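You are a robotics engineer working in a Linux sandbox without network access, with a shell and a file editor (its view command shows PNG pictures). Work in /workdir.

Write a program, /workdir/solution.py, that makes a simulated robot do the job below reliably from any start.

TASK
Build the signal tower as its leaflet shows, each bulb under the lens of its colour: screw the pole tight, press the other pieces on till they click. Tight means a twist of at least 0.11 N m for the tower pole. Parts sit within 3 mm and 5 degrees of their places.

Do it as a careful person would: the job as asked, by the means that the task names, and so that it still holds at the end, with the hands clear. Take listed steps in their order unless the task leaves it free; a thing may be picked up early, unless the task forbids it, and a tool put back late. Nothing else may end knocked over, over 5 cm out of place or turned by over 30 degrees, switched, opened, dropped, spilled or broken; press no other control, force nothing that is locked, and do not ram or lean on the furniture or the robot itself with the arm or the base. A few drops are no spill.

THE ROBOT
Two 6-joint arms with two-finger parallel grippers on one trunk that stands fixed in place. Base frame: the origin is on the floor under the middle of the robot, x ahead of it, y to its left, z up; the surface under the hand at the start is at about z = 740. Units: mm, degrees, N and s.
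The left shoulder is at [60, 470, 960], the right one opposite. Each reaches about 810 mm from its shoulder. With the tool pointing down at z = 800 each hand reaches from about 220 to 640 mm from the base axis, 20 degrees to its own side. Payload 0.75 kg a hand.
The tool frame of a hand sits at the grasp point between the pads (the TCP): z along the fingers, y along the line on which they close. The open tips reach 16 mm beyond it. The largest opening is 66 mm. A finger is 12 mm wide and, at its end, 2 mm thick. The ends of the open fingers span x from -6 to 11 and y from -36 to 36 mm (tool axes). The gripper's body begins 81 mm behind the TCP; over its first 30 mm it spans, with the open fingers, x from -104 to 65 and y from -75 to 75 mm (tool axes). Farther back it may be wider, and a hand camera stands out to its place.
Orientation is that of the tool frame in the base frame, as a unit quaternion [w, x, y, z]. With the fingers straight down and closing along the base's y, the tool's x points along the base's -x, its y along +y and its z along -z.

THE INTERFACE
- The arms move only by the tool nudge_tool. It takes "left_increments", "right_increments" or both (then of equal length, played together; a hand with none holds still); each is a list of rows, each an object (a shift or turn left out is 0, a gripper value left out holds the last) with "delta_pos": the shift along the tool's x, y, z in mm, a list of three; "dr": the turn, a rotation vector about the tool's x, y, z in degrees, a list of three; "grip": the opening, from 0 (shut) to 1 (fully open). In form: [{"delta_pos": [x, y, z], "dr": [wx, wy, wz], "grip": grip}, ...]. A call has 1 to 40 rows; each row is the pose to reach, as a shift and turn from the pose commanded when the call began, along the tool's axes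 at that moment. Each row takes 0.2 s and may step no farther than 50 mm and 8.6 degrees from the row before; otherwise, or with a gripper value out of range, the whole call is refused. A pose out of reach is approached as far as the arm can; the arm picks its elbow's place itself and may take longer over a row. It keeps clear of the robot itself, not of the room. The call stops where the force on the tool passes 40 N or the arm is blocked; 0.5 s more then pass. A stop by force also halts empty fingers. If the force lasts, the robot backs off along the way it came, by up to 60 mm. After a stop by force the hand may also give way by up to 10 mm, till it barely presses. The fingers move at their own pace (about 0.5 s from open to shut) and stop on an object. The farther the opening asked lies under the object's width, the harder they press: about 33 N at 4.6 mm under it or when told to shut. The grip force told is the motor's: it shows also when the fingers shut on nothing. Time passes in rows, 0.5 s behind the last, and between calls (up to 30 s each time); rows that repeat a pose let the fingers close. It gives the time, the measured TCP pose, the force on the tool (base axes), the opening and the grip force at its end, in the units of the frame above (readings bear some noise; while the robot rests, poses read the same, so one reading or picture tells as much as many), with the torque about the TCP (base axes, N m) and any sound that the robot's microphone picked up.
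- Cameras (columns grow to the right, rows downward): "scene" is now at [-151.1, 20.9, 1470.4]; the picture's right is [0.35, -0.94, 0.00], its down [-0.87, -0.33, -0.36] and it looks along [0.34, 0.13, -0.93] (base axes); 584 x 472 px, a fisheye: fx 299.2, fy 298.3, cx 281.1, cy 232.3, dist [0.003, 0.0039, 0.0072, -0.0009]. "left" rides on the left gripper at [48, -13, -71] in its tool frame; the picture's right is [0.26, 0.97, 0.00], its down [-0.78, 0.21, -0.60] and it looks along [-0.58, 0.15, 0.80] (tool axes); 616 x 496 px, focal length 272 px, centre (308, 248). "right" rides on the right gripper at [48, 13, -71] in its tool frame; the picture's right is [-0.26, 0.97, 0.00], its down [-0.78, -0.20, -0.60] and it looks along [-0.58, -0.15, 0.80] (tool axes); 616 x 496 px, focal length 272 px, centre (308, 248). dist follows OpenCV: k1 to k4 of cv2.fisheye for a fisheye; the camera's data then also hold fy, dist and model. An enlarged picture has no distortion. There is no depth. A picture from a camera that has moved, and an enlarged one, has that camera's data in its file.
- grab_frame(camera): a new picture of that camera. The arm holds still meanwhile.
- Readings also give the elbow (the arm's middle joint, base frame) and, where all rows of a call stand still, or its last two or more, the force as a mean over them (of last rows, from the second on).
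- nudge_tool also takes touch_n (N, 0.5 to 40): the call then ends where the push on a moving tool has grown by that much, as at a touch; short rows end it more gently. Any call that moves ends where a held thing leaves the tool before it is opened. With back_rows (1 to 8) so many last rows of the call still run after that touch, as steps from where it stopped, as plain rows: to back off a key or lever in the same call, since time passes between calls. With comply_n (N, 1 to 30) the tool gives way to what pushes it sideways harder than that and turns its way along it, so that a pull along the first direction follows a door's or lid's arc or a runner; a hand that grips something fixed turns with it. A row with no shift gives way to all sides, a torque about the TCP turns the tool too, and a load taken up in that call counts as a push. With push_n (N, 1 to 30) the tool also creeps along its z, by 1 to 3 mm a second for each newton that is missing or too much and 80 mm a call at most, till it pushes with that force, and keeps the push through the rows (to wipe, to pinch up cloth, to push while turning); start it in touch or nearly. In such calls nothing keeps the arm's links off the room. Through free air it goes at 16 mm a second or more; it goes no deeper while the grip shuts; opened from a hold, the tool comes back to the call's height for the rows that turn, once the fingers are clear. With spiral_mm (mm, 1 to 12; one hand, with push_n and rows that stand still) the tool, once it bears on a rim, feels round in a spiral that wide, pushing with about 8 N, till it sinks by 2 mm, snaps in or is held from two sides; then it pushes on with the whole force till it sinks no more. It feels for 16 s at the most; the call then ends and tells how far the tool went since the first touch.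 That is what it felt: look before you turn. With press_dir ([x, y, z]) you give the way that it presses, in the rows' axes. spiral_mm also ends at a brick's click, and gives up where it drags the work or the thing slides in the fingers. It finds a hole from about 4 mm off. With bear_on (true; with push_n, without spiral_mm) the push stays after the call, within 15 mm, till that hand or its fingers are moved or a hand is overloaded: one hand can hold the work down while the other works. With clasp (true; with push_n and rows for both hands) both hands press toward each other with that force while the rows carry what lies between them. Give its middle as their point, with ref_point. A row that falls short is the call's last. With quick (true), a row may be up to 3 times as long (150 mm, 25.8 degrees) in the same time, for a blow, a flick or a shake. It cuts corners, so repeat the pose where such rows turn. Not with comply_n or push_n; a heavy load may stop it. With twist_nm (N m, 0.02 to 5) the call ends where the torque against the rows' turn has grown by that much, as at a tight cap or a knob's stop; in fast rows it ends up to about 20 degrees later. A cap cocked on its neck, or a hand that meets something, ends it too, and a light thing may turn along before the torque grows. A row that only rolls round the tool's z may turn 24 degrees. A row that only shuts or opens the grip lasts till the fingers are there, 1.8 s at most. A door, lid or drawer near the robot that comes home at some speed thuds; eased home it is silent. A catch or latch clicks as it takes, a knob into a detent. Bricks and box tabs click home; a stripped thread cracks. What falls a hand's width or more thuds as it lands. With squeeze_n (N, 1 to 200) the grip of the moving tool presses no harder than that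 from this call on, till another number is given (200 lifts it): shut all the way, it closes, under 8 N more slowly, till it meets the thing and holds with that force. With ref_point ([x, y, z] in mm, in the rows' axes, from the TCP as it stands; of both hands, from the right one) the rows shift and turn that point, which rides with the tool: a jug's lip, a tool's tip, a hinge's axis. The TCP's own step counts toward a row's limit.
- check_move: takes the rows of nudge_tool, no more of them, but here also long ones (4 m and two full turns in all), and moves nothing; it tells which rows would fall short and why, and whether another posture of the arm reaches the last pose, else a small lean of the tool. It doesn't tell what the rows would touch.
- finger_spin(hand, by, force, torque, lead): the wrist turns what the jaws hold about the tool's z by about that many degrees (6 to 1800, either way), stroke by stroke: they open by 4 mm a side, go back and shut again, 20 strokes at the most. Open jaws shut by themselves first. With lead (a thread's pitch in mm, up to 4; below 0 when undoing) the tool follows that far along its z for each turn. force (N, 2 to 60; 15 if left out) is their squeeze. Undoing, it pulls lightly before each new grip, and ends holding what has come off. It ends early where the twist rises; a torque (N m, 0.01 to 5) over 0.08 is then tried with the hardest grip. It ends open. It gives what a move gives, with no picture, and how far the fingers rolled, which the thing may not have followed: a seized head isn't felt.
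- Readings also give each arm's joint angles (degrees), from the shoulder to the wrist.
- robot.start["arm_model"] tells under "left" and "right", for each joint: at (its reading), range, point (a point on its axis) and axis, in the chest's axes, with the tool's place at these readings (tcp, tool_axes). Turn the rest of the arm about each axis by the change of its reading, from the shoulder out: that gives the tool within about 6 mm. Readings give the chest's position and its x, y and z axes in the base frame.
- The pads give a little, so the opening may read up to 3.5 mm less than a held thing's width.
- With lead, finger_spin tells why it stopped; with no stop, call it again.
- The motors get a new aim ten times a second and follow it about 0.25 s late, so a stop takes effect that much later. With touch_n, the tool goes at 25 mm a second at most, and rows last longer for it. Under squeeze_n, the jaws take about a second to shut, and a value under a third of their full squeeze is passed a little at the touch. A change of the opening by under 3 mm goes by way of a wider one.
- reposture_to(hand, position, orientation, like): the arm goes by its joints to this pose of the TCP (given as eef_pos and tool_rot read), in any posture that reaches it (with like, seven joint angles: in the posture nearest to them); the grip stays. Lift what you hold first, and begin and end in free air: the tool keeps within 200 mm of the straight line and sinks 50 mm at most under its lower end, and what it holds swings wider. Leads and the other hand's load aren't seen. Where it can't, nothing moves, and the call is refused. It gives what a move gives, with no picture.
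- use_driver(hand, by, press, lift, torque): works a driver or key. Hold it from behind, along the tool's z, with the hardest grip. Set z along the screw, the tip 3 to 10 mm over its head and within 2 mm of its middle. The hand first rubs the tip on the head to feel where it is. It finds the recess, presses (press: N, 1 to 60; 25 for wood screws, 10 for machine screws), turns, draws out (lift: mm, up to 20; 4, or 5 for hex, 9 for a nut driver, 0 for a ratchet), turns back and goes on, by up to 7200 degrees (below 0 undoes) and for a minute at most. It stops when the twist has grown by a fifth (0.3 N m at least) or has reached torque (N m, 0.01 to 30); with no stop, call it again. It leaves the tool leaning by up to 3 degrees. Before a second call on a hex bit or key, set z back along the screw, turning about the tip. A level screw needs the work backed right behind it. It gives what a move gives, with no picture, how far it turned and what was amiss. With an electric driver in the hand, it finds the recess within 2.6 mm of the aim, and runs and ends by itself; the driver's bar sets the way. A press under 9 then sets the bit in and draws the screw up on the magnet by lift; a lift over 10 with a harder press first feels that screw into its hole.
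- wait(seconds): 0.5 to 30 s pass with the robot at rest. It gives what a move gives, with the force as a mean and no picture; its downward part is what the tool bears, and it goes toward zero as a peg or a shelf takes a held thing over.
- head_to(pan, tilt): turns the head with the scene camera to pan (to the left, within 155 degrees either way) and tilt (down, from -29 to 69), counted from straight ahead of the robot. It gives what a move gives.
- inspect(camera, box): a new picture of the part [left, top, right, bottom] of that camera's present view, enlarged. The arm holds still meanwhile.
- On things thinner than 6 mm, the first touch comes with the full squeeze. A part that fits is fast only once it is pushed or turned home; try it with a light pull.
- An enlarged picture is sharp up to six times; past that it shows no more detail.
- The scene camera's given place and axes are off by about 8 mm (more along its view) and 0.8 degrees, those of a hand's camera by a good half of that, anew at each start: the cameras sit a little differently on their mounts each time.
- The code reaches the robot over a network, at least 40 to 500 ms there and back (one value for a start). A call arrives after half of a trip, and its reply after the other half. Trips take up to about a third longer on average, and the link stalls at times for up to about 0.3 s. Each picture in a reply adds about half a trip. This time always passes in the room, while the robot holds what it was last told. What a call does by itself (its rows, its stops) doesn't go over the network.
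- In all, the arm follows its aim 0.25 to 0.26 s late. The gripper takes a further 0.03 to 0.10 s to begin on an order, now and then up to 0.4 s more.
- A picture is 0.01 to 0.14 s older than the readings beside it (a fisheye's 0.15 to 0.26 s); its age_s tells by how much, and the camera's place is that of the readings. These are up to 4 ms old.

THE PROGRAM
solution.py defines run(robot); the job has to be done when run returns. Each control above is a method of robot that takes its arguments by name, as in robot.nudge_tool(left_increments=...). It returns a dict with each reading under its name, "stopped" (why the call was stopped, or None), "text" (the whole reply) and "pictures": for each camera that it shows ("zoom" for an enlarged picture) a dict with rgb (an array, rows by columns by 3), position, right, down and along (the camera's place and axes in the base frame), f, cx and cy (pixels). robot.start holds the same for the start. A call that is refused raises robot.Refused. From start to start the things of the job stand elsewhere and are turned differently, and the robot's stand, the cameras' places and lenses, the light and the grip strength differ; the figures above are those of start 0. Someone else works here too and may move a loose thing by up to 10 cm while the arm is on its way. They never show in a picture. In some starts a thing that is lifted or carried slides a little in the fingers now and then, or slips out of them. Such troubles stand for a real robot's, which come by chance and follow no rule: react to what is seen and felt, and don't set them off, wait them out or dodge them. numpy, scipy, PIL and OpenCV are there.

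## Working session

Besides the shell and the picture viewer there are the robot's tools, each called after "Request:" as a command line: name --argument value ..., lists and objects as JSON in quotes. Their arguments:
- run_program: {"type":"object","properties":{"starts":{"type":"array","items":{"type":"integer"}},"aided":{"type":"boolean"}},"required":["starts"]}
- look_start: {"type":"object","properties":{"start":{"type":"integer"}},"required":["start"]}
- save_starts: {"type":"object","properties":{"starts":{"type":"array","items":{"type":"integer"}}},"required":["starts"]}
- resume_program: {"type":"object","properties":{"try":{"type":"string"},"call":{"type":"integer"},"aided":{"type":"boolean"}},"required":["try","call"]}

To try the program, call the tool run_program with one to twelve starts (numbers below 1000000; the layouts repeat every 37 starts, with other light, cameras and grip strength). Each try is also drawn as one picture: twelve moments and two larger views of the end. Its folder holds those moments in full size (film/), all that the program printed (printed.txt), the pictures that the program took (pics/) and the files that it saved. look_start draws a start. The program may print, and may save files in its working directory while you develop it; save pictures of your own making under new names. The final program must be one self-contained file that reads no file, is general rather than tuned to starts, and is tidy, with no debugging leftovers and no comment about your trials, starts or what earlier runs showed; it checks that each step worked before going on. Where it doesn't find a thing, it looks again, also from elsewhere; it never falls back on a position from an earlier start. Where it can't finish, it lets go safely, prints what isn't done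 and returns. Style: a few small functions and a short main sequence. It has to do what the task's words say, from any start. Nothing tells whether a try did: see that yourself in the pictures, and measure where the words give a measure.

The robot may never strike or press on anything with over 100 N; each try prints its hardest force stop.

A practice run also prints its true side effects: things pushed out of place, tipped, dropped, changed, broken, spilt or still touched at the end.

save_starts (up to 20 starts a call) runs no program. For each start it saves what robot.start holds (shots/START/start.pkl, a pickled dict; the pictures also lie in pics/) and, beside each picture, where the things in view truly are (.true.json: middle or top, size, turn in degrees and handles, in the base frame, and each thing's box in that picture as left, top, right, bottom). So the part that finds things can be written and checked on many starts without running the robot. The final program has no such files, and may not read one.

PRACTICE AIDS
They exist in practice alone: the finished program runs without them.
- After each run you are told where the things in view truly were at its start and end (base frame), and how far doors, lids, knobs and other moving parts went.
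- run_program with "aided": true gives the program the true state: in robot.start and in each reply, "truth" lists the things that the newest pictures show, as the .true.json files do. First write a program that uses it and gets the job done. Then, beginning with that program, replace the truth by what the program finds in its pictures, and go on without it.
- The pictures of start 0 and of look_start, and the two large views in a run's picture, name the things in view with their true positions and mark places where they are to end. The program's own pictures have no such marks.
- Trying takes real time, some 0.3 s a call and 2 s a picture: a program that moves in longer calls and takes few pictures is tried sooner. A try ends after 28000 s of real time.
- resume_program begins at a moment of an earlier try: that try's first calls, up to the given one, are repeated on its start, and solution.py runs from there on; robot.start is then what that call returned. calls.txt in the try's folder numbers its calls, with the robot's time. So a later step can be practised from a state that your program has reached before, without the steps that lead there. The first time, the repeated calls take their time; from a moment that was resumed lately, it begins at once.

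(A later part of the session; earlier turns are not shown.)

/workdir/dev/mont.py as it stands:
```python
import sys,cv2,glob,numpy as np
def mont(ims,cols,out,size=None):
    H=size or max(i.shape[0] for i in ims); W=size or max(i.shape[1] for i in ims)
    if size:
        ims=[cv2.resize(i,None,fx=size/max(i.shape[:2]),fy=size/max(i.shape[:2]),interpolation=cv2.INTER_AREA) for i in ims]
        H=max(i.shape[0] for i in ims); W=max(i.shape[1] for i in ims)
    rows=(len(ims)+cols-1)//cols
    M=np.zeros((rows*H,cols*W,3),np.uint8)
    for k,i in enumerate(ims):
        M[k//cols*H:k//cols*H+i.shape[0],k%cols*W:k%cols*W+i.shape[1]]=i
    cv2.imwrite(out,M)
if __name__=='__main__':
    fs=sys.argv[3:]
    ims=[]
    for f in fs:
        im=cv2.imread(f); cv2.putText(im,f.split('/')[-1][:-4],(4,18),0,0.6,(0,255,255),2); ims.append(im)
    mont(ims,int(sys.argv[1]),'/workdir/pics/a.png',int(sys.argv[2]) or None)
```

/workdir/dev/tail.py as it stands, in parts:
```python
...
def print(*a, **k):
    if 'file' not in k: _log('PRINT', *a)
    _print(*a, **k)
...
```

```bash
cd /workdir; grep -l "!! inspect\|!! head" runs/027_start*/log.txt; cat > /tmp/sl.py <<'E'
import re,glob
for f in sorted(glob.glob('runs/02[4-7]_start*/log.txt'),key=lambda f:(int(f.split('start')[1].split('/')[0]),f)):
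    ev=[];n=0;holding=False;cur=None
    for l in open(f):
        m=re.search(r' PICK +(\w+) (.*) R',l)
        if m: n+=1;cur=m.group(2);holding=False
        if re.search(r'grip \w 0 ',l): holding=True
        if re.search(r'grip \w 1 |PRESS_HOME| press ',l): holding=False
        m=re.search(r'fit (\w+) sc ([\d.]+) moved \[ *(\S+) +(\S+) +([^\] ]+)',l)
        if m and holding and m.group(1) not in('tower','foot') and float(m.group(2))>0.45 and float(m.group(5))<-2.6: ev.append((cur,float(m.group(5))))
        if 'left the tool' in l and 'PRINT' not in l: ev.append((cur,'OUT'))
    print(f[5:-8],n,ev)
E
python /tmp/sl.py; sed -n '/PRESS_FROM_SIDE/,/#412/p' runs/027_start0/log.txt | cut -c1-170| head; python dev/mont.py 2 600 runs/027_start0/fit0411.jpg runs/027_start0/fit0424.jpg; sed -n '/#191 .*MOUNT/,/#213/p' runs/027_start6/log.txt | grep -v level_by| cut -c1-170
```

```text
024_start0 3 []
025_start0 6 []
026_start0 11 [('buzzer', -11.9)]
027_start0 11 []
025_start1 13 [('pole', -3.4), ('cover', -5.9)]
026_start1 13 [('green lens', -6.4), ('red lens', -3.8)]
027_start1 13 [('red lens', -3.0)]
024_start2 4 []
025_start2 5 []
026_start2 2 []
027_start2 12 [('pole', -9.5), ('buzzer', 'OUT'), ('buzzer', 'OUT')]
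024_start3 4 []
025_start3 7 []
026_start3 13 []
027_start3 13 []
024_start4 4 []
025_start4 13 [('pole', -5.6), ('green lens', -5.4)]
026_start4 2 []
027_start4 11 []
024_start5 3 []
025_start5 9 []
026_start5 6 []
027_start5 13 [('amber bulb', -3.2)]
024_start6 4 []
025_start6 2 []
026_start6 11 [('red lens', -2.8)]
027_start6 12 []
025_start7 6 []
026_start7 3 [('housing', 'OUT')]
027_start7 12 [('red lens', -3.0)]
025_start8 6 []
026_start8 13 []
027_start8 14 []
025_start9 5 []
026_start9 13 []
027_start9 13 []
#408 t765 c127 PRESS_FROM_SIDE  housing
#411 t777 c127    DRIFT [-0.5  0.   0.1] [ 0.  0. -0.]
#411 t777 c130    fit tower sc 0.29 moved [15.3 -8.3 26.1] tilt 2.5 base [408.6 -27.6 766.3] foot(383 -17 740 t0)
#411 t777 c130 PRINT Trouble: the foot is not where it was.
#411 t777 c130 EMPTY_HANDS 
#413 t783 c130    glide l miss [ 5.8 -3.9 -0.7] turn [ 1.   0.5 -0.1]
#415 t786 c130    glide r miss [ 2.  -0.3 -3.1] turn [-0.6 -0.2  0.1]
#421 t795 c136 found {'foot': array([396.,  -9.])} missing []
#421 t795 c136 MAKE_FAST 
#421 t795 c136 PRESS_FROM_SIDE  housing
#191 t425 c54 MOUNT  green bulb
#191 t425 c59 SIGHT_TOWER  right 32 30
#194 t441 c59    DRIFT [ 1.3 -0.4 -1.1] [0.1 0.2 0.2]
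#194 t441 c61    fit tower sc 0.67 moved [-3.3 -0.4  1.8] tilt 1.0 base [369.2 -28.4 741.8] foot(368 -28 740 t0)
#194 t441 c61 PICK  right green bulb R
#196 t448 c61    DRIFT [ 0.4 -0.5 -1.5] [ 0.  -0.   0.2]
#196 t448 c61    fit bulb sc 0.53 moved [-6.9 -3.  -2.6] tilt 0.2 base [290.7 -49.5 737.4] green bulb(300 -50 740 t0)
#197 t451 c61    !!   ["right hand out of reach, approached as far as the arm can: row 6 (row 6: the arm would meet the robot's body; short by 5.0 mm and 0.0 degrees)"]
#198 t453 c61    !!   ["right hand out of reach, approached as far as the arm can: row 5 (row 5: the arm would meet the robot's body; short by 6.0 mm and 1.0 degrees)"]
#199 t455 c61    !!   ["right hand out of reach, approached as far as the arm can: row 6 (row 6: the arm would meet the robot's body; short by 7.0 mm and 1.0 degrees)"]
#199 t455 c61    settle r n3 miss [-1.9 -3.9 -7.8] lag [0. 0. 0.]
#200 t455 c61    DRIFT [ 0.7 -0.4 -0.6] [-0.   0.1  0.1]
#200 t455 c62    fit bulb sc 0.57 moved [2.3 0.1 0.5] tilt 0.6 base [293.3 -49.5 738. ] green bulb(300 -50 740 t0)
#201 t457 c62    !!   ["right hand out of reach, approached as far as the arm can: row 1 (row 1: the arm would meet the robot's body; short by 6.0 mm and 0.0 degrees)"]
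#202 t458 c62    !!   ["right hand out of reach, approached as far as the arm can: row 1 (row 1: the arm would meet the robot's body; short by 6.0 mm and 0.0 degrees)"]
#203 t459 c62    !!   ["right hand out of reach, approached as far as the arm can: row 1 (row 1: the arm would meet the robot's body; short by 5.0 mm and 0.0 degrees)"]
#203 t459 c62    settle r n3 miss [  9.1  -0.2 -19.4] lag [0. 0. 0.]
#204 t459 c62    DRIFT [ 0.1 -0.6 -0.6] [0.1 0.1 0.1]
#204 t459 c63    fit bulb sc 0.59 moved [-0.2 -0.2 -0.3] tilt 0.3 base [293.3 -49.1 737.9] green bulb(300 -50 740 t0)
#205 t462 c63    !!   ["right hand out of reach, approached as far as the arm can: row 1 (row 1: the arm would meet the robot's body; short by 6.0 mm and 0.0 degrees)"]
#206 t463 c63    !!   ["right hand out of reach, approached as far as the arm can: row 1 (row 1: the arm would meet the robot's body; short by 6.0 mm and 0.0 degrees)"]
#207 t464 c63    !!   ["right hand out of reach, approached as far as the arm can: row 1 (row 1: the arm would meet the robot's body; short by 6.0 mm and 0.0 degrees)"]
#207 t464 c63    settle r n3 miss [ 16.3   2.2 -29.9] lag [0. 0. 0.]
#208 t464 c63    DRIFT [ 0.4 -0.6 -0.6] [0.  0.1 0.1]
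#208 t464 c63    fit bulb sc 0.60 moved [-0. -0. -0.] tilt 0.2 base [293.5 -49.  737.9] green bulb(300 -50 740 t0)
#209 t466 c63    !!   ["right hand out of reach, approached as far as the arm can: row 1 (row 1: the arm would meet the robot's body; short by 6.0 mm and 0.0 degrees)"]
#210 t467 c63    !!   ["right hand out of reach, approached as far as the arm can: row 1 (row 1: the arm would meet the robot's body; short by 5.0 mm and 0.0 degrees)"]
#211 t468 c63    !!   ["right hand out of reach, approached as far as the arm can: row 1 (row 1: the arm would meet the robot's body; short by 6.0 mm and 0.0 degrees)"]
#211 t468 c63    settle r n3 miss [ 21.7   3.9 -37.6] lag [0. 0. 0.]
#212 t470 c63    grip r 0 w 0.2 gf 20.3 read [270.1 -52.9 798.2]
#212 t470 c63 PRINT Trouble: the fingers missed the green bulb.
#212 t470 c63 EMPTY_HANDS 
#214 t473 c63    glide l miss [ 0.6 -3.1 -0.1] turn [ 1.3  0.  -0. ]
#216 t476 c63    grip r 1 w 65.7 gf 0.1 read [271.  -52.5 798.8]
#217 t478 c63    glide r miss [0.6 0.1 0.9] turn [0.2 0.2 0.2]
#223 t487 c70 found {'foot': array([368., -31.]), 'cover': array([442.,  37.]), 'red lens': array([ 490., -199.]), 'amber lens': array([ 399., -261.]), 'red bulb': array(
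#223 t487 c70 MOUNT  green bulb
#223 t487 c79 SIGHT_TOWER  left 28 30
#225 t510 c79    DRIFT [ 0.2 -0.  -0.9] [-0.3  0.1 -0. ]
#225 t510 c80    fit tower sc 0.64 moved [4.8 0.8 6.2] tilt 0.7 base [373.6 -26.  746.2] foot(368 -28 740 t0)
#225 t510 c80 PICK  left green bulb R
#227 t516 c80    DRIFT [ 0.2  0.  -0.6] [-0.  -0.1 -0. ]
#227 t516 c81    fit bulb sc 0.56 moved [-4.4  4.4 -3.3] tilt 0.8 base [293.4 -42.1 736.7] green bulb(300 -50 740 t0)
#228 t520 c81    settle l n1 miss [ 0.2 -1.6  1.2] lag [-3.5  2.  -9.7]
#229 t520 c81    fit bulb sc 0.62 moved [ 2.5 -0.5  0.6] tilt 0.3 base [295.8 -44.2 737.1] green bulb(300 -50 740 t0)
#231 t524 c81    settle l n2 miss [-0.   0.7  0.5] lag [-1.5 -1.5 -6.1]
#232 t524 c82    fit bulb sc 0.64 moved [-1.6 -1.   1.7] tilt 0.6 base [294.2 -45.5 738.9] green bulb(300 -50 740 t0)
#233 t526 c82    settle l n1 miss [ 0.1 -0.5  0.5] lag [-1.6 -1.9 -5.8]
#234 t526 c82    DRIFT [ 0.3  0.  -1.1] [ 0. -0. -0.]
#234 t526 c82    fit bulb sc 0.64 moved [ 0.5 -0.6 -0.2] tilt 0.2 base [295.1 -46.1 738.7] green bulb(300 -50 740 t0)
#235 t529 c82    settle l n1 miss [ 0.5 -0.5 -0.4] lag [-1.5 -2.4 -5.2]
#236 t531 c82    grip l 0 w 16.9 gf 25.3 read [295.  -46.9 762.7]
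#237 t532 c82    glide l miss [ 0.2 -3.7  4.7] turn [-0.9 -0.2 -0.1]
#238 t532 c82    DRIFT [ 0.4 -0.1  0.5] [-0.  -0.1 -0.1]
#238 t532 c83    fit bulb sc 0.74 moved [-0.1  0.2  1.2] tilt 0.3 base [295.2 -43.2 770.3] green bulb(300 -47 771 t1)
#238 t532 c83 PUT_ON  left 28
#240 t538 c83    DRIFT [-0.2  0.4 -0.8] [-0.3 -0.1  0. ]
#240 t538 c84    fit bulb sc 0.66 moved [ 0.3 -0.3 -1.1] tilt 0.9 base [372.2 -23.  886.8] green bulb(371 -26 880 t1)
#240 t538 c84    fit tower sc 0.64 moved [-2.1 -0.1  0.9] tilt 0.2 base [369.5 -24.8 746.4] foot(368 -28 740 t0)
#242 t545 c84    settle l n2 miss [ 1.   0.1 -1. ] lag [ -0.9   1.  -11.5]
#243 t545 c84    DRIFT [-0.   0.  -0.6] [-0.2  0.  -0. ]
#243 t545 c85    fit bulb sc 0.64 moved [-0.4  0.1 -0. ] tilt 0.8 base [368.6 -25.3 884.4] green bulb(367 -28 877 t1)
#243 t545 c85    fit tower sc 0.63 moved [ 0.1 -0.2 -0.2] tilt 0.0 base [370.1 -25.3 746.2] foot(368 -28 740 t0)
#245 t551 c85    settle l n2 miss [-0.1  0.2  0.4] lag [ -1.7   0.8 -11.2]
#246 t551 c85    DRIFT [-0.   0.4 -0. ] [-0.3  0.2 -0.2]
#246 t551 c86    fit bulb sc 0.72 moved [-0.7  0.4  0.6] tilt 0.4 base [369.6 -25.2 874.3] green bulb(369 -29 867 t2)
#246 t551 c86    fit tower sc 0.67 moved [-0.2 -0.1  0.2] tilt 0.0 base [370.  -25.5 746.3] foot(368 -28 740 t0)
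#247 t554 c86    press l 0N read [370.6 -25.9 887.4] held [370.2 -25.5 864.2] F [ 0.8 -1.2  6.4] T [0.37, 0.2, -0.05]
#248 t556 c86    !!   ['heard: snap, pop']
#248 t556 c86    press l 3N read [370.9 -26.1 886.5] held [370.5 -25.7 863.3] F [-1.8  3.1  7.5] T [-0.24, -0.29, 0.07]
#248 t556 c86 PRESS_HOME left -> True green bulb(369 -29 867 t2) foot(368 -28 740 t0)
#250 t559 c86    grip l 1 w 65.9 gf 0.1 read [370.9 -25.3 888.1]
#251 t561 c86    glide l miss [-1.7 -1.1  0.4] turn [-0.4  0.1 -0.2]
#251 t561 c86 MOUNT  green lens
#251 t561 c86 PICK  left green lens R
#253 t564 c86    DRIFT [-0.2  0.2 -1.3] [-0.3 -0.   0.1]
#253 t564 c87    fit lens sc 0.66 moved [ 3.4 -3.1  3.9] tilt 1.3 base [347.5 182.1 743.9] green lens(343 180 740 t0)
#254 t568 c87    settle l n1 miss [-1.4  0.5 -4.1] lag [ -3.7   3.9 -11.2]
#255 t568 c88    fit lens sc 0.67 moved [-0.2  0.  -0.2] tilt 0.1 base [345.1 181.8 743.4] green lens(343 180 740 t0)
#256 t571 c88    settle l n1 miss [ 0.3 -2.   1.1] lag [-3.6  2.4 -9.9]
#257 t571 c88    fit lens sc 0.69 moved [0.6 0.8 0. ] tilt 0.2 base [345.7 182.5 743.4] green lens(343 180 740 t0)
#259 t576 c89    settle l n2 miss [1.3 0.6 1. ] lag [ 0.9 -0.5 -5.5]
#260 t576 c89    DRIFT [ 0.3  0.3 -0.2] [-0.3 -0.1 -0.1]
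#260 t576 c89    fit lens sc 0.66 moved [ 0.2  0.4 -0.4] tilt 0.2 base [345.7 182.7 743. ] green lens(343 180 740 t0)
#261 t578 c89    settle l n1 miss [-0.  -0.4 -0.4] lag [ 0.5 -0.9 -5.9]
#262 t580 c89    grip l 0 w 48.7 gf 24.6 read [346.5 181.8 774.9]
#263 t582 c89    glide l miss [-1.4  0.7 -5.8] turn [0.1 0.1 0. ]
#264 t582 c90    fit lens sc 0.58 moved [0.3 0.2 0.4] tilt 0.3 base [347.5 181.2 784.4] green lens(346 179 781 t0)
#264 t582 c90 PUT_ON  left 16
#266 t587 c90    DRIFT [ 0.2 -0.1 -1.1] [-0.3 -0.1 -0.1]
#266 t587 c91    fit lens sc 0.56 moved [ 0.2 -0.5 -0.8] tilt 0.4 base [371.6 -24.5 924.8] green lens(374 -26 918 t1)
#266 t587 c91    fit tower sc 0.60 moved [-4.1 -1.7  0.4] tilt 0.3 base [365.4 -27.5 746.8] foot(368 -28 740 t0)
#267 t591 c91    settle l n1 miss [0.7 1.2 3.8] lag [-1.4  0.8 -8.7]
#268 t591 c92    fit lens sc 0.59 moved [-0.3 -0.1  0.1] tilt 0.1 base [365.3 -28.1 871.1] green lens(367 -29 865 t0)
#268 t591 c93    fit tower sc 0.72 moved [ 0.6  0.  -0.2] tilt 0.2 base [366.7 -26.5 746.6] foot(368 -28 740 t0)
#269 t595 c93    settle l n1 miss [-0.1  0.1 -2.6] lag [ -1.3   1.1 -11.3]
#270 t595 c93    DRIFT [-0.2  0.5 -0.2] [-0.3  0.  -0. ]
#270 t595 c94    fit lens sc 0.59 moved [-0.2  0.2  0. ] tilt 0.3 base [367.  -27.  868.2] green lens(368 -29 862 t0)
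#270 t595 c94    fit tower sc 0.72 moved [ 0.1  0.2 -0. ] tilt 0.0 base [367.2 -26.9 746.6] foot(368 -28 740 t0)
#271 t598 c94    press l 0N read [368.2 -28.5 889.5] held [368.1 -27.9 858. ] F [ 2.1 -3.   6.5] T [0.27, 0.19, -0.04]
#272 t600 c94    !!   ['heard: snap']
#272 t600 c94    press l 3N read [367.4 -27.2 887. ] held [367.2 -26.5 855.5] F [-7.  10.7  3.7] T [-0.3, -0.27, 0.03]
#272 t600 c94 PRESS_HOME left -> True green lens(368 -29 862 t0) foot(368 -28 740 t0)
#274 t603 c94    grip l 1 w 66.1 gf 0.0 read [368.1 -27.2 889.3]
#275 t605 c94    glide l miss [ 0.  -1.6  0.1] turn [-0.5 -0.1 -0.5]
#275 t605 c94 MOUNT  amber bulb
#275 t605 c94 PICK  left amber bulb R
#277 t609 c94    DRIFT [-0.1  0.3 -1. ] [-0.2 -0.1  0. ]
#277 t609 c95    fit bulb sc 0.65 moved [ 0.6 -1.8  6.9] tilt 3.1 base [514.5 148.4 746.9] amber bulb(511 146 740 t0)
#278 t612 c95    settle l n1 miss [ 1.9 -0.4  0.3] lag [ -2.4   1.8 -10.8]
#279 t612 c95    DRIFT [-0.   0.2 -0.5] [-0.2 -0.  -0.1]
#279 t612 c95    fit bulb sc 0.65 moved [ 1.5  0.9 -1. ] tilt 0.4 base [510.8 151.5 745.1] amber bulb(511 146 740 t0)
#281 t617 c95    settle l n2 miss [-1.7  1.1  1. ] lag [ 0.7 -0.2 -6. ]
#282 t617 c96    fit bulb sc 0.66 moved [ 0.3 -0.2 -0. ] tilt 0.1 base [510.7 151.1 745. ] amber bulb(511 146 740 t0)
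#283 t619 c96    settle l n1 miss [-0.5 -1.5  0.3] lag [ 0.  -1.7 -5.7]
#284 t619 c97    fit bulb sc 0.64 moved [ 0.3 -0.1 -0.4] tilt 0.2 base [510.9 150.9 744.7] amber bulb(511 146 740 t0)
#285 t622 c97    settle l n1 miss [ 0.5  0.  -0.2] lag [ 0.5 -1.3 -5.8]
#286 t624 c97    grip l 0 w 16.6 gf 24.8 read [512.7 149.1 768.7]
#287 t625 c97    glide l miss [-0.6 -0.9  0.9] turn [-0.1 -0.6 -0.1]
#288 t625 c97    DRIFT [-0.   0.3  0.7] [-0.2 -0.1  0.2]
#288 t625 c97    fit bulb sc 0.64 moved [-0.9  0.7  0.2] tilt 0.4 base [512.1 151.2 779.4] amber bulb(512 147 775 t0)
#288 t625 c97 PUT_ON  left 16
#290 t630 c97    DRIFT [ 0.1  0.4 -1.9] [-0.3 -0.  -0.1]
#290 t630 c98    fit bulb sc 0.59 moved [ 0.5 -0.5 -2.3] tilt 1.1 base [372.2 -24.4 943.2] amber bulb(374 -26 937 t1)
#290 t630 c99    fit tower sc 0.64 moved [-0.2 -0.3  0.4] tilt 0.0 base [366.9 -27.2 747. ] foot(368 -28 740 t0)
#292 t637 c99    settle l n2 miss [ 0.7 -1.  -1.2] lag [ -0.3  -1.1 -10.6]
#293 t637 c100    fit bulb sc 0.61 moved [-0.3  0.1  0.2] tilt 0.2 base [366.  -26.1 925.4] amber bulb(368 -28 918 t0)
#293 t637 c100    fit tower sc 0.63 moved [ 0.  -0.   0.3] tilt 0.1 base [366.9 -27.1 747.3] foot(368 -28 740 t0)
#295 t644 c100    settle l n2 miss [-0.5  0.4  1.7] lag [-1.2  0.9 -9.5]
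#296 t644 c101    fit bulb sc 0.63 moved [-0.2 -0.1 -0.1] tilt 0.2 base [367.5 -27.6 913.5] amber bulb(370 -30 907 t0)
#296 t644 c101    fit tower sc 0.63 moved [-0.1  0.1 -0.1] tilt 0.1 base [367.1 -27.1 747.2] foot(368 -28 740 t0)
#299 t652 c101    settle l n3 miss [-1.7 -0.3  1.7] lag [-2.  -0.2 -8. ]
#300 t652 c101    DRIFT [-0.4  0.5 -0.1] [-0.2  0.1 -0.1]
#300 t652 c102    fit bulb sc 0.64 moved [-0.5  0.1 -0.1] tilt 0.2 base [368.1 -26.7 913.3] amber bulb(370 -29 907 t1)
#300 t652 c102    fit tower sc 0.64 moved [0.  0.3 0.1] tilt 0.1 base [367.1 -26.9 747.3] foot(368 -28 740 t0)
#303 t662 c102    settle l n3 miss [ 0.3  1.5 -2.2] lag [ -1.4   0.9 -12. ]
#304 t662 c102    DRIFT [-0.3  0.3 -0.6] [-0.3 -0.   0. ]
#304 t662 c103    fit bulb sc 0.64 moved [-0.4  0.2 -0.1] tilt 0.5 base [366.1 -28.  917.4] amber bulb(368 -30 911 t0)
#304 t662 c103    fit tower sc 0.64 moved [-0.1 -0.1 -0.1] tilt 0.0 base [366.7 -26.8 747.2] foot(368 -28 740 t0)
#307 t670 c103    settle l n3 miss [ 0.1 -0.7  1.8] lag [-0.6  0.1 -8.7]
#308 t670 c103    DRIFT [-0.3  0.3 -0.6] [-0.3 -0.1 -0.1]
#308 t670 c104    fit bulb sc 0.63 moved [-0.3 -0.  -0.2] tilt 0.4 base [366.4 -26.2 913.2] amber bulb(368 -28 906 t0)
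#308 t670 c104    fit tower sc 0.63 moved [ 0.1  0.1 -0. ] tilt 0.0 base [367.  -26.8 747.2] foot(368 -28 740 t0)
#309 t674 c104    settle l n1 miss [ 0.5 -0.3  0.1] lag [ 0.1 -0.  -8.9]
#310 t676 c104    press l 0N read [368.7 -29.  929.9] held [368.3 -28.1 905.3] F [ 2.6 -4.3  5.9] T [0.28, 0.18, -0.03]
#311 t678 c104    !!   ['heard: snap']
#311 t678 c104    press l 3N read [367.9 -28.2 927.4] held [367.5 -27.1 902.8] F [-3.8  6.2  5. ] T [-0.27, -0.06, 0.0]
#311 t678 c104 PRESS_HOME left -> True amber bulb(368 -28 906 t0) foot(368 -28 740 t0)
#313 t681 c104    grip l 1 w 65.9 gf 0.1 read [368.2 -28.3 929.1]
#314 t683 c104    glide l miss [-1.  -1.6  3.5] turn [-0.7 -0.3 -0.2]
< truncated lines 197-290 >
...  741.3] red lens(493 -195 740 t0)
#397 t870 c133    settle r n2 miss [1.2 0.2 1.7] lag [4.1 1.7 0.6]
#398 t870 c133    DRIFT [ 0.2 -0.8 -0.4] [0.1 0.  0. ]
#398 t870 c134    fit lens sc 0.70 moved [-0.2 -0.2  0.2] tilt 0.0 base [ 491.8 -194.8  741.6] red lens(493 -195 740 t0)
#399 t873 c134    settle r n1 miss [ 0.5 -2.7 -0.3] lag [ 4.2 -0.2  0.3]
#400 t873 c134    DRIFT [ 0.8 -0.4 -0.2] [0.2 0.1 0. ]
#400 t873 c135    fit lens sc 0.68 moved [0.4 0.  0.2] tilt 0.1 base [ 492.3 -194.8  741.7] red lens(493 -195 740 t0)
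#402 t878 c135    settle r n2 miss [-0.7 -1.2 -0.2] lag [ 2.7 -3.3 -0.8]
#403 t879 c135    grip r 0 w 48.7 gf 25.3 read [ 493.9 -193.3  773.2]
#404 t881 c135    glide r miss [2.7 0.1 5.4] turn [-0.1 -0.8  0.1]
#405 t881 c135    DRIFT [ 0.7 -0.6 -0.2] [0.  0.1 0.1]
#405 t881 c136    fit lens sc 0.62 moved [-0.1 -0.2  0.3] tilt 0.2 base [ 489.3 -195.2  771.5] red lens(490 -195 770 t1)
#405 t881 c136 PUT_ON  right 16
#407 t886 c136    DRIFT [ 0.9 -0.3 -1.5] [0.1 0.2 0. ]
#407 t886 c137    fit lens sc 0.63 moved [ 0.8 -0.1 -1.7] tilt 0.2 base [365.6 -26.  992.2] red lens(367 -27 990 t1)
#407 t886 c138    fit tower sc 0.62 moved [ 1.5 -1.2  0.8] tilt 0.2 base [366.2 -27.3 742.4] foot(368 -28 740 t0)
#409 t894 c138    settle r n2 miss [-0.4  1.2 -0.6] lag [ 0.2  1.8 -4.9]
#410 t894 c138    DRIFT [ 0.9 -0.3 -0.3] [0.  0.2 0. ]
#410 t894 c139    fit lens sc 0.63 moved [ 0.6 -0.3 -0.4] tilt 0.3 base [368.2 -28.3 950.6] red lens(369 -30 948 t1)
#410 t894 c141    fit tower sc 0.61 moved [ 0.1  0.3 -0.9] tilt 0.2 base [366.5 -27.  741.5] foot(368 -28 740 t0)
#413 t904 c141    settle r n3 miss [ 0.9 -0.6  1.9] lag [-0.4 -0.3 -3.9]
#414 t904 c141    DRIFT [ 0.8 -0.4 -0.9] [0.1 0.2 0.1]
#414 t904 c141    fit lens sc 0.63 moved [ 0.5 -0.3 -1. ] tilt 0.2 base [366.8 -26.3 937.6] red lens(368 -27 935 t0)
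#414 t904 c142    fit tower sc 0.63 moved [ 0.1 -0.1 -0.3] tilt 0.0 base [367.3 -26.7 741.2] foot(368 -28 740 t0)
#417 t914 c142    settle r n3 miss [-0.5 -0.2  0. ] lag [-2.2  0.5 -3.4]
#418 t914 c142    DRIFT [ 0.8 -0.4 -0.6] [0.1 0.2 0. ]
#418 t914 c143    fit lens sc 0.64 moved [ 0.6 -0.2 -0.7] tilt 0.3 base [368.4 -26.6 939.4] red lens(370 -28 937 t0)
#418 t914 c143    fit tower sc 0.63 moved [-0.2  0.   0.5] tilt 0.1 base [367.4 -26.7 741.7] foot(368 -28 740 t0)
#421 t923 c143    settle r n3 miss [0.1 0.4 2.1] lag [-0.5  0.6 -3.6]
#422 t923 c143    DRIFT [ 1.  -0.2 -0.4] [-0.   0.1 -0. ]
#422 t923 c144    fit lens sc 0.64 moved [ 0.8 -0.2 -0.6] tilt 0.2 base [367.8 -27.3 938. ] red lens(369 -29 936 t0)
#422 t923 c144    fit tower sc 0.61 moved [-0.1 -0.1  0.4] tilt 0.0 base [367.2 -26.8 742. ] foot(368 -28 740 t0)
#423 t927 c144    settle r n1 miss [ 0.5 -0.4  0.7] lag [-0.6  0.5 -2.8]
#424 t927 c144    DRIFT [ 1.  -0.6 -0.2] [0.1 0.2 0. ]
#424 t927 c145    fit lens sc 0.64 moved [ 0.8 -0.5 -0.3] tilt 0.2 base [367.4 -27.1 940.1] red lens(369 -28 938 t0)
#424 t927 c146    fit tower sc 0.63 moved [ 0.2  0.1 -0.6] tilt 0.1 base [366.9 -26.9 741.4] foot(368 -28 740 t0)
#425 t931 c146    press r 0N read [367.8 -24.2 964.5] held [366.6 -26.4 933.4] F [0.4 0.6 5. ] T [-0.24, 0.12, 0.03]
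#426 t932 c146    !!   ['heard: snap']
#426 t932 c146    press r 3N read [367.6 -24.1 963.5] held [366.3 -26.3 932.4] F [ 3.9  4.  11. ] T [-0.32, 0.26, 0.03]
#426 t932 c146 PRESS_HOME right -> True red lens(369 -28 938 t0) foot(368 -28 740 t0)
#428 t935 c146    grip r 1 w 65.9 gf 0.0 read [367.7 -23.7 963.1]
#429 t937 c146    glide r miss [1.  0.3 7.1] turn [ 0.7 -0.6 -0.1]
#429 t937 c146 MOUNT  buzzer
#429 t937 c146 SIGHT_TOWER  left 20 30
#432 t948 c146    DRIFT [-0.2  0.2 -0.5] [-0.3 -0.  -0. ]
#432 t948 c149    fit tower sc 0.67 moved [1.  0.1 5.9] tilt 0.1 base [366.1 -26.  745.9] foot(368 -28 740 t0)
#432 t948 c149 PICK  left buzzer R
#434 t955 c149    DRIFT [ 0.1  0.1 -1.4] [-0.2 -0.1  0. ]
#434 t955 c150    fit buzzer sc 0.68 moved [2.2 0.1 5.3] tilt 1.4 base [540.8  43.4 745.3] buzzer(538 41 740 t0)
#435 t959 c150    settle l n1 miss [ 1.9 -0.6  1.7] lag [-1.6  2.2 -9.7]
#436 t959 c151    fit buzzer sc 0.72 moved [0.7 0.2 0.2] tilt 0.2 base [539.2  44.8 745. ] buzzer(538 41 740 t0)
#438 t963 c151    settle l n2 miss [-0.  -1.7  2.8] lag [ 1.4 -1.5 -3.1]
#439 t963 c152    fit buzzer sc 0.71 moved [-0.2 -0.4 -0.2] tilt 0.1 base [538.9  44.3 744.8] buzzer(538 41 740 t0)
#440 t966 c152    settle l n1 miss [-2.5  0.4 -2.2] lag [-1.3 -0.8 -5.5]
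#441 t966 c153    fit buzzer sc 0.70 moved [-0.4 -0.2 -0.1] tilt 0.0 base [538.5  44.1 744.7] buzzer(538 41 740 t0)
#442 t969 c153    settle l n1 miss [ 0.1  0.1 -1.2] lag [-1.2 -0.6 -6.8]
#443 t970 c153    grip l 0 w 48.8 gf 25.5 read [539.1  43.3 769.4]
#444 t972 c153    glide l miss [ 1.3 -1.4  4.3] turn [-0.5 -1.1 -0.2]
#445 t972 c154    fit buzzer sc 0.73 moved [-0.3 -0.1  0.6] tilt 0.2 base [536.8  45.4 776. ] buzzer(537 42 770 t1)
#445 t972 c154 PUT_ON  left 20
#447 t977 c154    DRIFT [-0.5  0.6 -0.7] [-0.2  0.   0. ]
#447 t977 c155    fit buzzer sc 0.69 moved [-0.6  0.4 -0.6] tilt 0.2 base [369.  -24.3 996.6] buzzer(372 -27 989 t2)
#447 t977 c157    fit tower sc 0.68 moved [-0.4  0.   0.3] tilt 0.1 base [366.3 -25.5 746.2] foot(368 -28 740 t0)
#449 t986 c157    settle l n2 miss [ 0.1 -0.5 -0.1] lag [  0.   -1.7 -10.3]
#450 t986 c157    DRIFT [ 0.2  0.3 -0.9] [-0.2  0.  -0. ]
#450 t986 c158    fit buzzer sc 0.69 moved [ 0.1  0.1 -0.7] tilt 0.2 base [365.8 -25.3 993.6] buzzer(368 -28 987 t0)
#450 t986 c159    fit tower sc 0.68 moved [0.1 0.  0.1] tilt 0.1 base [365.5 -25.6 746.3] foot(368 -28 740 t0)
#453 t996 c159    settle l n3 miss [-1.2  0.1 -1.1] lag [-0.8 -0.3 -8.9]
#454 t996 c160    fit buzzer sc 0.69 moved [ 0.   0.  -0.2] tilt 0.2 base [367.2 -25.9 986.2] buzzer(370 -28 980 t0)
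#454 t996 c161    fit tower sc 0.70 moved [ 0.1 -0.2 -0.1] tilt 0.0 base [366.1 -26.  746.2] foot(368 -28 740 t0)
#457 t1005 c161    settle l n3 miss [-0.5 -0.5 -1.5] lag [ -0.3   0.1 -11.4]
#458 t1005 c162    fit buzzer sc 0.69 moved [-0.3  0.   0. ] tilt 0.2 base [366.4 -25.4 986.8] buzzer(369 -28 980 t0)
#458 t1005 c162    fit tower sc 0.70 moved [-0.1  0.2  0.1] tilt 0.0 base [366.  -25.6 746.2] foot(368 -28 740 t0)
#459 t1009 c162    !!   ['heard: snap']
#459 t1009 c162    press l 0N read [ 367.9  -28.  1000.7] held [367.7 -27.6 976.2] F [  9.6 -14.1  14.6] T [0.34, 0.12, -0.03]
#459 t1009 c162 PRESS_HOME left -> True buzzer(369 -28 980 t0) foot(368 -28 740 t0)
#461 t1012 c162    grip l 1 w 65.9 gf 0.0 read [ 367.8  -27.4 1002.7]
#462 t1014 c162    glide l miss [-1.  -0.8 -0.6] turn [-0.2 -0.1 -0.3]
#462 t1014 c162 MOUNT  cover
#462 t1014 c164 PICK  left cover R
#464 t1020 c164    DRIFT [ 0.3  0.  -0.6] [-0.3  0.2  0. ]
#464 t1020 c165    fit cover sc 0.79 moved [ 7.7 -3.7  8.3] tilt 1.7 base [450.   37.5 748.3] cover(442 38 740 t0)
#465 t1023 c165    settle l n1 miss [ 0.8 -0.3  1.7] lag [ -2.1   3.3 -10.7]
#466 t1023 c165    DRIFT [-0.   0.4 -0.5] [-0.3  0.2 -0. ]
#466 t1023 c165    fit cover sc 0.74 moved [ 0.1  0.4 -0.1] tilt 0.1 base [447.3  39.1 747.8] cover(442 38 740 t0)
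#468 t1028 c165    settle l n2 miss [-0.1 -1.3  2.1] lag [ 0.6 -2.4 -4.2]
#469 t1028 c165    DRIFT [0. 0. 0.] [-0.3  0.1 -0.1]
#469 t1028 c166    fit cover sc 0.70 moved [-0.1 -0.2  0.2] tilt 0.1 base [447.   38.9 748. ] cover(442 38 740 t0)
#470 t1030 c166    settle l n1 miss [-1.4 -0.1 -2.1] lag [-0.6 -2.2 -6.6]
#471 t1030 c166    DRIFT [-0.2  0.  -0.1] [-0.4  0.   0.1]
#471 t1030 c166    fit cover sc 0.69 moved [-0.2  0.3  0.1] tilt 0.0 base [446.8  39.1 748.1] cover(442 38 740 t0)
#472 t1033 c166    settle l n1 miss [-0.1 -0.5 -0.3] lag [-0.8 -2.4 -7.4]
#473 t1034 c166    grip l 0 w 48.7 gf 25.3 read [447.2  38.7 769.3]
#474 t1036 c166    glide l miss [ 0.5 -2.   1.6] turn [-0.3 -0.7 -0. ]
#475 t1036 c166    DRIFT [0.2 0.4 0.4] [-0.2  0.1 -0. ]
#475 t1036 c167    fit cover sc 0.63 moved [0.4 0.3 0.9] tilt 0.2 base [446.7  41.1 782.3] cover(443 40 773 t1)
#475 t1036 c167 PUT_ON  left 20
#477 t1041 c167    DRIFT [-0.2 -0.3 -1. ] [-0.2 -0.  -0.1]
#477 t1041 c167    fit cover sc 0.61 moved [-0.4 -0.4 -0.4] tilt 0.5 base [ 367.9  -26.2 1017.7] cover(371 -29 1010 t2)
#477 t1041 c169    fit tower sc 0.68 moved [-0.5  0.   1.7] tilt 0.2 base [366.1 -25.9 747.9] foot(368 -28 740 t0)
#479 t1049 c169    settle l n2 miss [ 1.2  0.2 -3.7] lag [  1.1  -1.  -11.5]
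#480 t1049 c170    fit cover sc 0.63 moved [-0.  -0.  -0.3] tilt 0.2 base [ 364.2  -25.8 1025.3] cover(367 -29 1019 t0)
#480 t1049 c171    fit tower sc 0.69 moved [-0.2  0.4 -0.4] tilt 0.1 base [364.9 -25.  747.5] foot(368 -28 740 t0)
#483 t1058 c171    settle l n3 miss [ 2.1 -1.   2.3] lag [ 2.1 -1.3 -5. ]
#484 t1058 c171    fit cover sc 0.62 moved [-0.1 -0.2  0.3] tilt 0.3 base [ 362.9  -24.3 1010.4] cover(366 -27 1003 t1)
#484 t1058 c172    fit tower sc 0.72 moved [ 1.  -0.3 -0. ] tilt 0.4 base [364.7 -25.8 747.5] foot(368 -28 740 t0)
#487 t1067 c172    settle l n3 miss [-0.6  0.2  1.3] lag [ 0.1 -0.1 -9.6]
#488 t1067 c173    fit cover sc 0.60 moved [-0.1 -0.2 -0. ] tilt 0.5 base [ 367.   -26.  1011.2] cover(370 -28 1004 t1)
#488 t1067 c173    fit tower sc 0.72 moved [-0.6 -0.4  0.3] tilt 0.4 base [367.3 -25.4 747.8] foot(368 -28 740 t0)
#491 t1076 c173    !!   ['heard: snap']
#491 t1076 c173    settle l n3 miss [-0.6  1.  -4.2] lag [ 0.2  1.1 -8.2]
#492 t1076 c174    fit cover sc 0.67 moved [-0.1  0.   0.5] tilt 0.4 base [ 366.2  -27.3 1017.6] cover(369 -30 1010 t1)
#492 t1076 c174    fit tower sc 0.38 moved [ 0.8 -1.9  1.6] tilt 0.6 base [366.2 -30.2 749.4] foot(368 -28 740 t0)
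#495 t1086 c174    settle l n3 miss [-0.  -0.8 -2.8] lag [  0.2   2.  -13.6]
#496 t1086 c175    fit cover sc 0.67 moved [-0.1 -0.2  0. ] tilt 0.7 base [ 366.3  -26.6 1017.3] cover(369 -29 1010 t1)
#496 t1086 c176    fit tower sc 0.70 moved [-0.2  0.5 10.7] tilt 0.5 base [364.4 -26.1 760.2] foot(368 -28 740 t0)
#498 t1092 c176    settle l n2 miss [0.4 0.3 0.5] lag [ 0.6 -0.2 -6.7]
#499 t1094 c176    press l 0N read [ 368.4  -29.7 1038.2] held [ 368.1  -29.4 1017.6] F [ 5.6 -9.9 10.3] T [0.03, -0.04, 0.04]
#500 t1096 c176    press l 3N read [ 368.   -29.2 1038.1] held [ 367.7  -28.9 1017.5] F [ 3.5 -6.9 10.4] T [-0.33, -0.2, 0.03]
#501 t1097 c176    press l 7N read [ 366.7  -27.4 1038.1] held [ 366.4  -27.  1017.5] F [  9.5 -15.4  20.4] T [0.27, -0.01, 0.01]
#502 t1099 c176    press l 12N read [ 364.5  -25.3 1037.5] held [ 364.   -24.6 1016.9] F [-7.3  9.   9.9] T [-0.18, -0.34, 0.07]
#503 t1101 c176    !!   ['heard: pop']
#503 t1101 c176    press l 18N read [ 363.5  -23.6 1036.9] held [ 362.9  -22.7 1016.3] F [-9.7 10.8 14.4] T [-0.11, -0.23, 0.03]
#504 t1102 c176    press l 24N read [ 362.8  -22.7 1033.3] held [ 362.   -21.5 1012.7] F [-12.3  17.2  15. ] T [-0.2, -0.23, 0.04]
#505 t1106 c176    !!   ['heard: pop, snap']
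#505 t1106 c176    press l 0N read [ 366.6  -27.4 1033.9] held [ 366.2  -26.8 1013.3] F [0.1 0.1 4.1] T [0.43, 0.15, 0.0]
#505 t1106 c176 PRESS_HOME left -> True cover(369 -29 1010 t1) foot(368 -28 740 t0)
#507 t1108 c176    grip l 1 w 65.9 gf 0.3 read [ 366.5  -27.  1033.9]
#508 t1110 c176    !!   ['heard: thud']
#508 t1110 c176    glide l miss [  9.3 -16.1  11.2] turn [-0.5 -0.2 -0.2]
#508 t1110 c176 MAKE_FAST 
#508 t1110 c176 PRESS_FROM_SIDE  housing
#511 t1123 c176    DRIFT [ 1.9  1.  -1.7] [0.1 0.2 0.2]
#511 t1123 c179    fit tower sc 0.09 moved [-28.1  -4.7  -0.6] tilt 1.6 base [343.8 -33.2 739.5] foot(368 -28 740 t0)
#511 t1123 c179 PRINT Trouble: the foot is not where it was.
#511 t1123 c179 EMPTY_HANDS 
#513 t1130 c179    glide l miss [ 2.5 -3.4  2. ] turn [ 1.3 -0.2 -0.3]
#515 t1133 c179    glide r miss [ 2.8 -0.9  1. ] turn [-0.5 -0.4  0.2]
#521 t1143 c193 found {} missing ['foot']
#523 t1162 c193    DRIFT [ 0.8 -0.1 -0.6] [0.1 0.3 0.1]
#523 t1162 c209 found {} missing ['foot']
#525 t1180 c209    DRIFT [ 1.  -0.6 -1.6] [0.2 0.  0. ]
#525 t1180 c217 found {} missing ['foot']
#527 t1192 c217    DRIFT [ 1.2 -0.5 -0.7] [0.2 0.1 0. ]
#527 t1192 c232 found {} missing ['foot']
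#530 t1215 c232    DRIFT [ 0.   0.2 -0.6] [-0.1 -0.   0. ]
#530 t1215 c232 found {} missing ['foot']
#533 t1222 c233    DRIFT [ 0.4 -0.7 -1. ] [-0.   0.1  0.1]
#533 t1222 c233 found {} missing ['foot']
#535 t1225 c233    DRIFT [ 0.6  0.  -0.3] [0.1 0.  0. ]
#535 t1225 c233 found {} missing ['foot']
#538 t1234 c233    DRIFT [-0.   0.2 -1.1] [-0.1 -0.   0. ]
#538 t1234 c233 found {} missing ['foot']
#539 t1239 c233 MAKE_FAST 
#539 t1239 c233 PRESS_FROM_SIDE  housing
#539 t1239 c233 PRINT Trouble: the foot is nowhere to be seen.
#539 t1239 c233 EMPTY_HANDS 
#541 t1242 c233    glide l miss [ 2.6 -1.9 -0.9] turn [ 1.  -0.1 -0.2]
#543 t1245 c233    glide r miss [3.3 0.8 2.3] turn [-0.9  0.   0. ]
#549 t1250 c246 found {} missing ['foot']
#551 t1266 c246    DRIFT [ 0.7 -0.3 -1.1] [-0.   0.1  0.1]
#551 t1266 c254 found {} missing ['foot']
#553 t1278 c254    DRIFT [ 0.6  0.1 -0.6] [-0.   0.1  0.1]
#553 t1278 c270 found {} missing ['foot']
#556 t1301 c270    DRIFT [-0.5  0.3 -1.3] [-0.2  0.1 -0.2]
#556 t1301 c270 found {} missing ['foot']
#559 t1308 c270    DRIFT [ 0.7 -0.5 -1.4] [0.  0.1 0.1]
#559 t1308 c271 found {} missing ['foot']
#561 t1311 c271    DRIFT [ 1.  -0.4 -1.7] [0.1 0.2 0.1]
#561 t1311 c271 found {} missing ['foot']
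#564 t1321 c271    DRIFT [-0.3 -0.3 -1.1] [-0.1 -0.2 -0. ]
#564 t1321 c271 found {} missing ['foot']
#565 t1325 c271 MAKE_FAST 
#565 t1325 c271 PRESS_FROM_SIDE  housing
#565 t1325 c271 PRINT Trouble: the foot is nowhere to be seen.
#565 t1325 c271 EMPTY_HANDS 
#567 t1328 c271    glide l miss [ 3.2 -1.8  0.2] turn [ 1.2 -0.2 -0.2]
#569 t1332 c271    glide r miss [3.1 1.5 5. ] turn [-0.9 -0.1  0.2]
#575 t1336 c285 found {} missing ['foot']
#577 t1354 c285    DRIFT [ 0.9 -0.5 -1.2] [0.1 0.1 0.1]
#577 t1354 c294 found {} missing ['foot']
#579 t1366 c294    DRIFT [ 1.2 -0.6 -0.5] [0.1 0.2 0.1]
#579 t1366 c310 found {} missing ['foot']
#582 t1390 c310    DRIFT [-0.   0.2 -1.2] [-0.2 -0.   0. ]
#582 t1390 c311 found {} missing ['foot']
#585 t1397 c311    DRIFT [ 0.2 -0.4 -1.2] [0.1 0.1 0.1]
#585 t1397 c311 found {} missing ['foot']
#587 t1400 c311    DRIFT [ 0.9 -0.4 -1. ] [0.1 0.2 0.1]
#587 t1400 c311 found {} missing ['foot']
#590 t1410 c311    DRIFT [-0.1  0.3 -0.7] [-0.1 -0.  -0.1]
#590 t1410 c312 found {} missing ['foot']
#591 t1414 c312 MAKE_FAST 
#591 t1414 c312 PRESS_FROM_SIDE  housing
#591 t1414 c312 PRINT Trouble: the foot is nowhere to be seen.
#591 t1414 c312 EMPTY_HANDS 
#593 t1417 c312    glide l miss [ 1.5 -2.7  0.8] turn [ 1.3 -0.4 -0.3]
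#595 t1420 c312    glide r miss [3.8 0.8 2.3] turn [-0.9  0.1 -0.1]
#595 t1420 c312 PRINT Not done: g failed. Not mounted: nothing.
#597 t1424 c312 END[ WARN:0@0.034] global loadsave.cpp:275 findDecoder imread_('runs/027_start0/fit0424.jpg'): can't open/read file: check file path/integrity
Traceback (most recent call last):
  File "/workdir/dev/mont.py", line 17, in <module>
    mont(ims,int(sys.argv[1]),'/workdir/pics/a.png',int(sys.argv[2]) or None)
    ~~~~^^^^^^^^^^^^^^^^^^^^^^^^^^^^^^^^^^^^^^^^^^^^^^^^^^^^^^^^^^^^^^^^^^^^^
  File "/workdir/dev/mont.py", line 5, in mont
    ims=[cv2.resize(i,None,fx=size/max(i.shape[:2]),fy=size/max(i.shape[:2]),interpolation=cv2.INTER_AREA) for i in ims]
                                       ^^^^^^^
AttributeError: 'NoneType' object has no attribute 'shape'
```

View /workdir/pics/a.png

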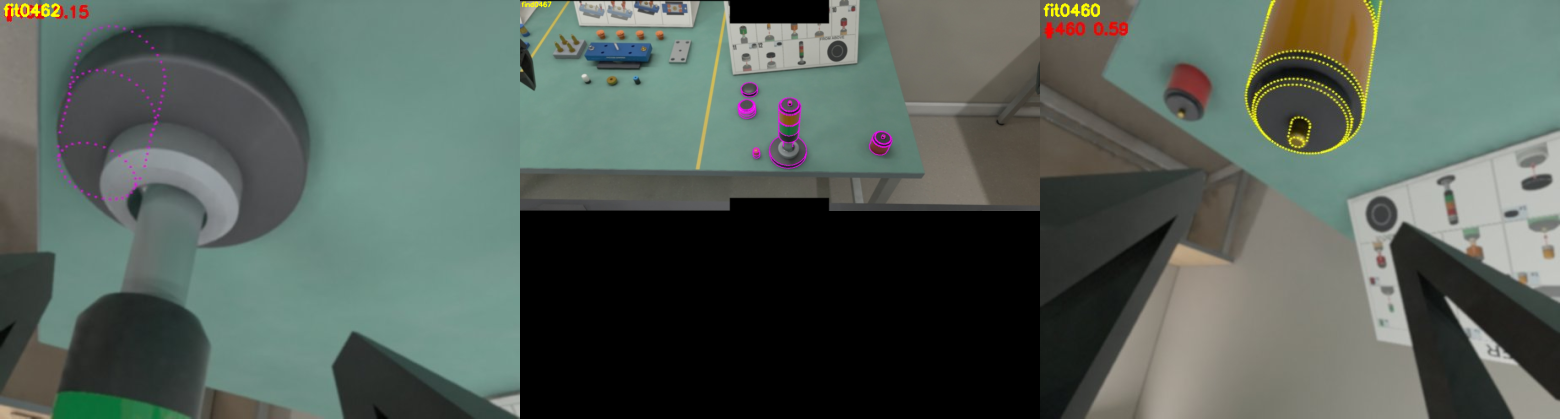

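```bash
cd /workdir; grep -c "robot's body" runs/02[5-7]_start*/log.txt | grep -v ":0"; grep -B6 -A12 "left the tool" runs/026_start7/log.txt | cut -c1-170 | head -30; ls runs/027_start0/fit04[12]*; python dev/mont.py 3 500 runs/027_start0/fit0411.jpg runs/027_start0/fit0423.jpg runs/027_start2/find0429.jpg
```

```text
runs/027_start6/log.txt:12
#257 t509 c60 X squeeze 4 foot(286 28 740 t0) housing(286 29 815 t0)
#258 t511 c60    press l 0N read [289.   39.7 831.3] held [288.6  40.4 803.8] F [-4.8  7.   2.6] T [0.27, 0.19, 0.01]
#259 t513 c60    grip l 0 w 48.1 gf 4.8 read [289.   39.4 831.2]
#260 t514 c60    press l 3N read [289.1  39.1 831. ] held [288.7  39.7 803.5] F [-4.3  7.   4.5] T [-0.01, 0.09, -0.02]
#261 t516 c60    press l 6N read [288.9  39.  830.1] held [288.5  39.6 802.6] F [-2.4  0.8  7.5] T [0.25, 0.07, -0.04]
#262 t517 c60    press l 9N read [289.1  39.5 828.9] held [288.7  40.1 801.4] F [ 1.1 -5.4  6.8] T [0.13, 0.08, 0.05]
#263 t519 c60    !! stopped in row 3 (left hand): the held thing left the tool; the commanded pose is now the measured one ['stopped in row 3 (left hand): the held thing 
#263 t519 c60 PRINT Trouble: the left arm was stopped: stopped in row 3 (left hand): the held thing left the tool; the commanded pose is now the measured one
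#263 t519 c60 RECOVER 
#264 t520 c60 PUT_BACK  left
#264 t520 c60 SET_DOWN  left [324.8 335.4 740. ] R
#266 t524 c60    DRIFT [ 0.3  0.1 -1.3] [ 0.1 -0.1  0.1]
#266 t524 c61    fit housing sc 0.14 moved [ 1.6 -4.3 -4.3] tilt 0.1 base [330.2 325.5 786.1] housing(331 323 811 t7)
#266 t524 c61 PRINT Not mounted: housing, green bulb, green lens, amber bulb, amber lens, red bulb, red lens, buzzer, cover
#267 t530 c61 END
runs/027_start0/fit0411.jpg
runs/027_start0/fit0423.jpg
runs/027_start0/fit0425.jpg
runs/027_start0/fit0428.jpg
```

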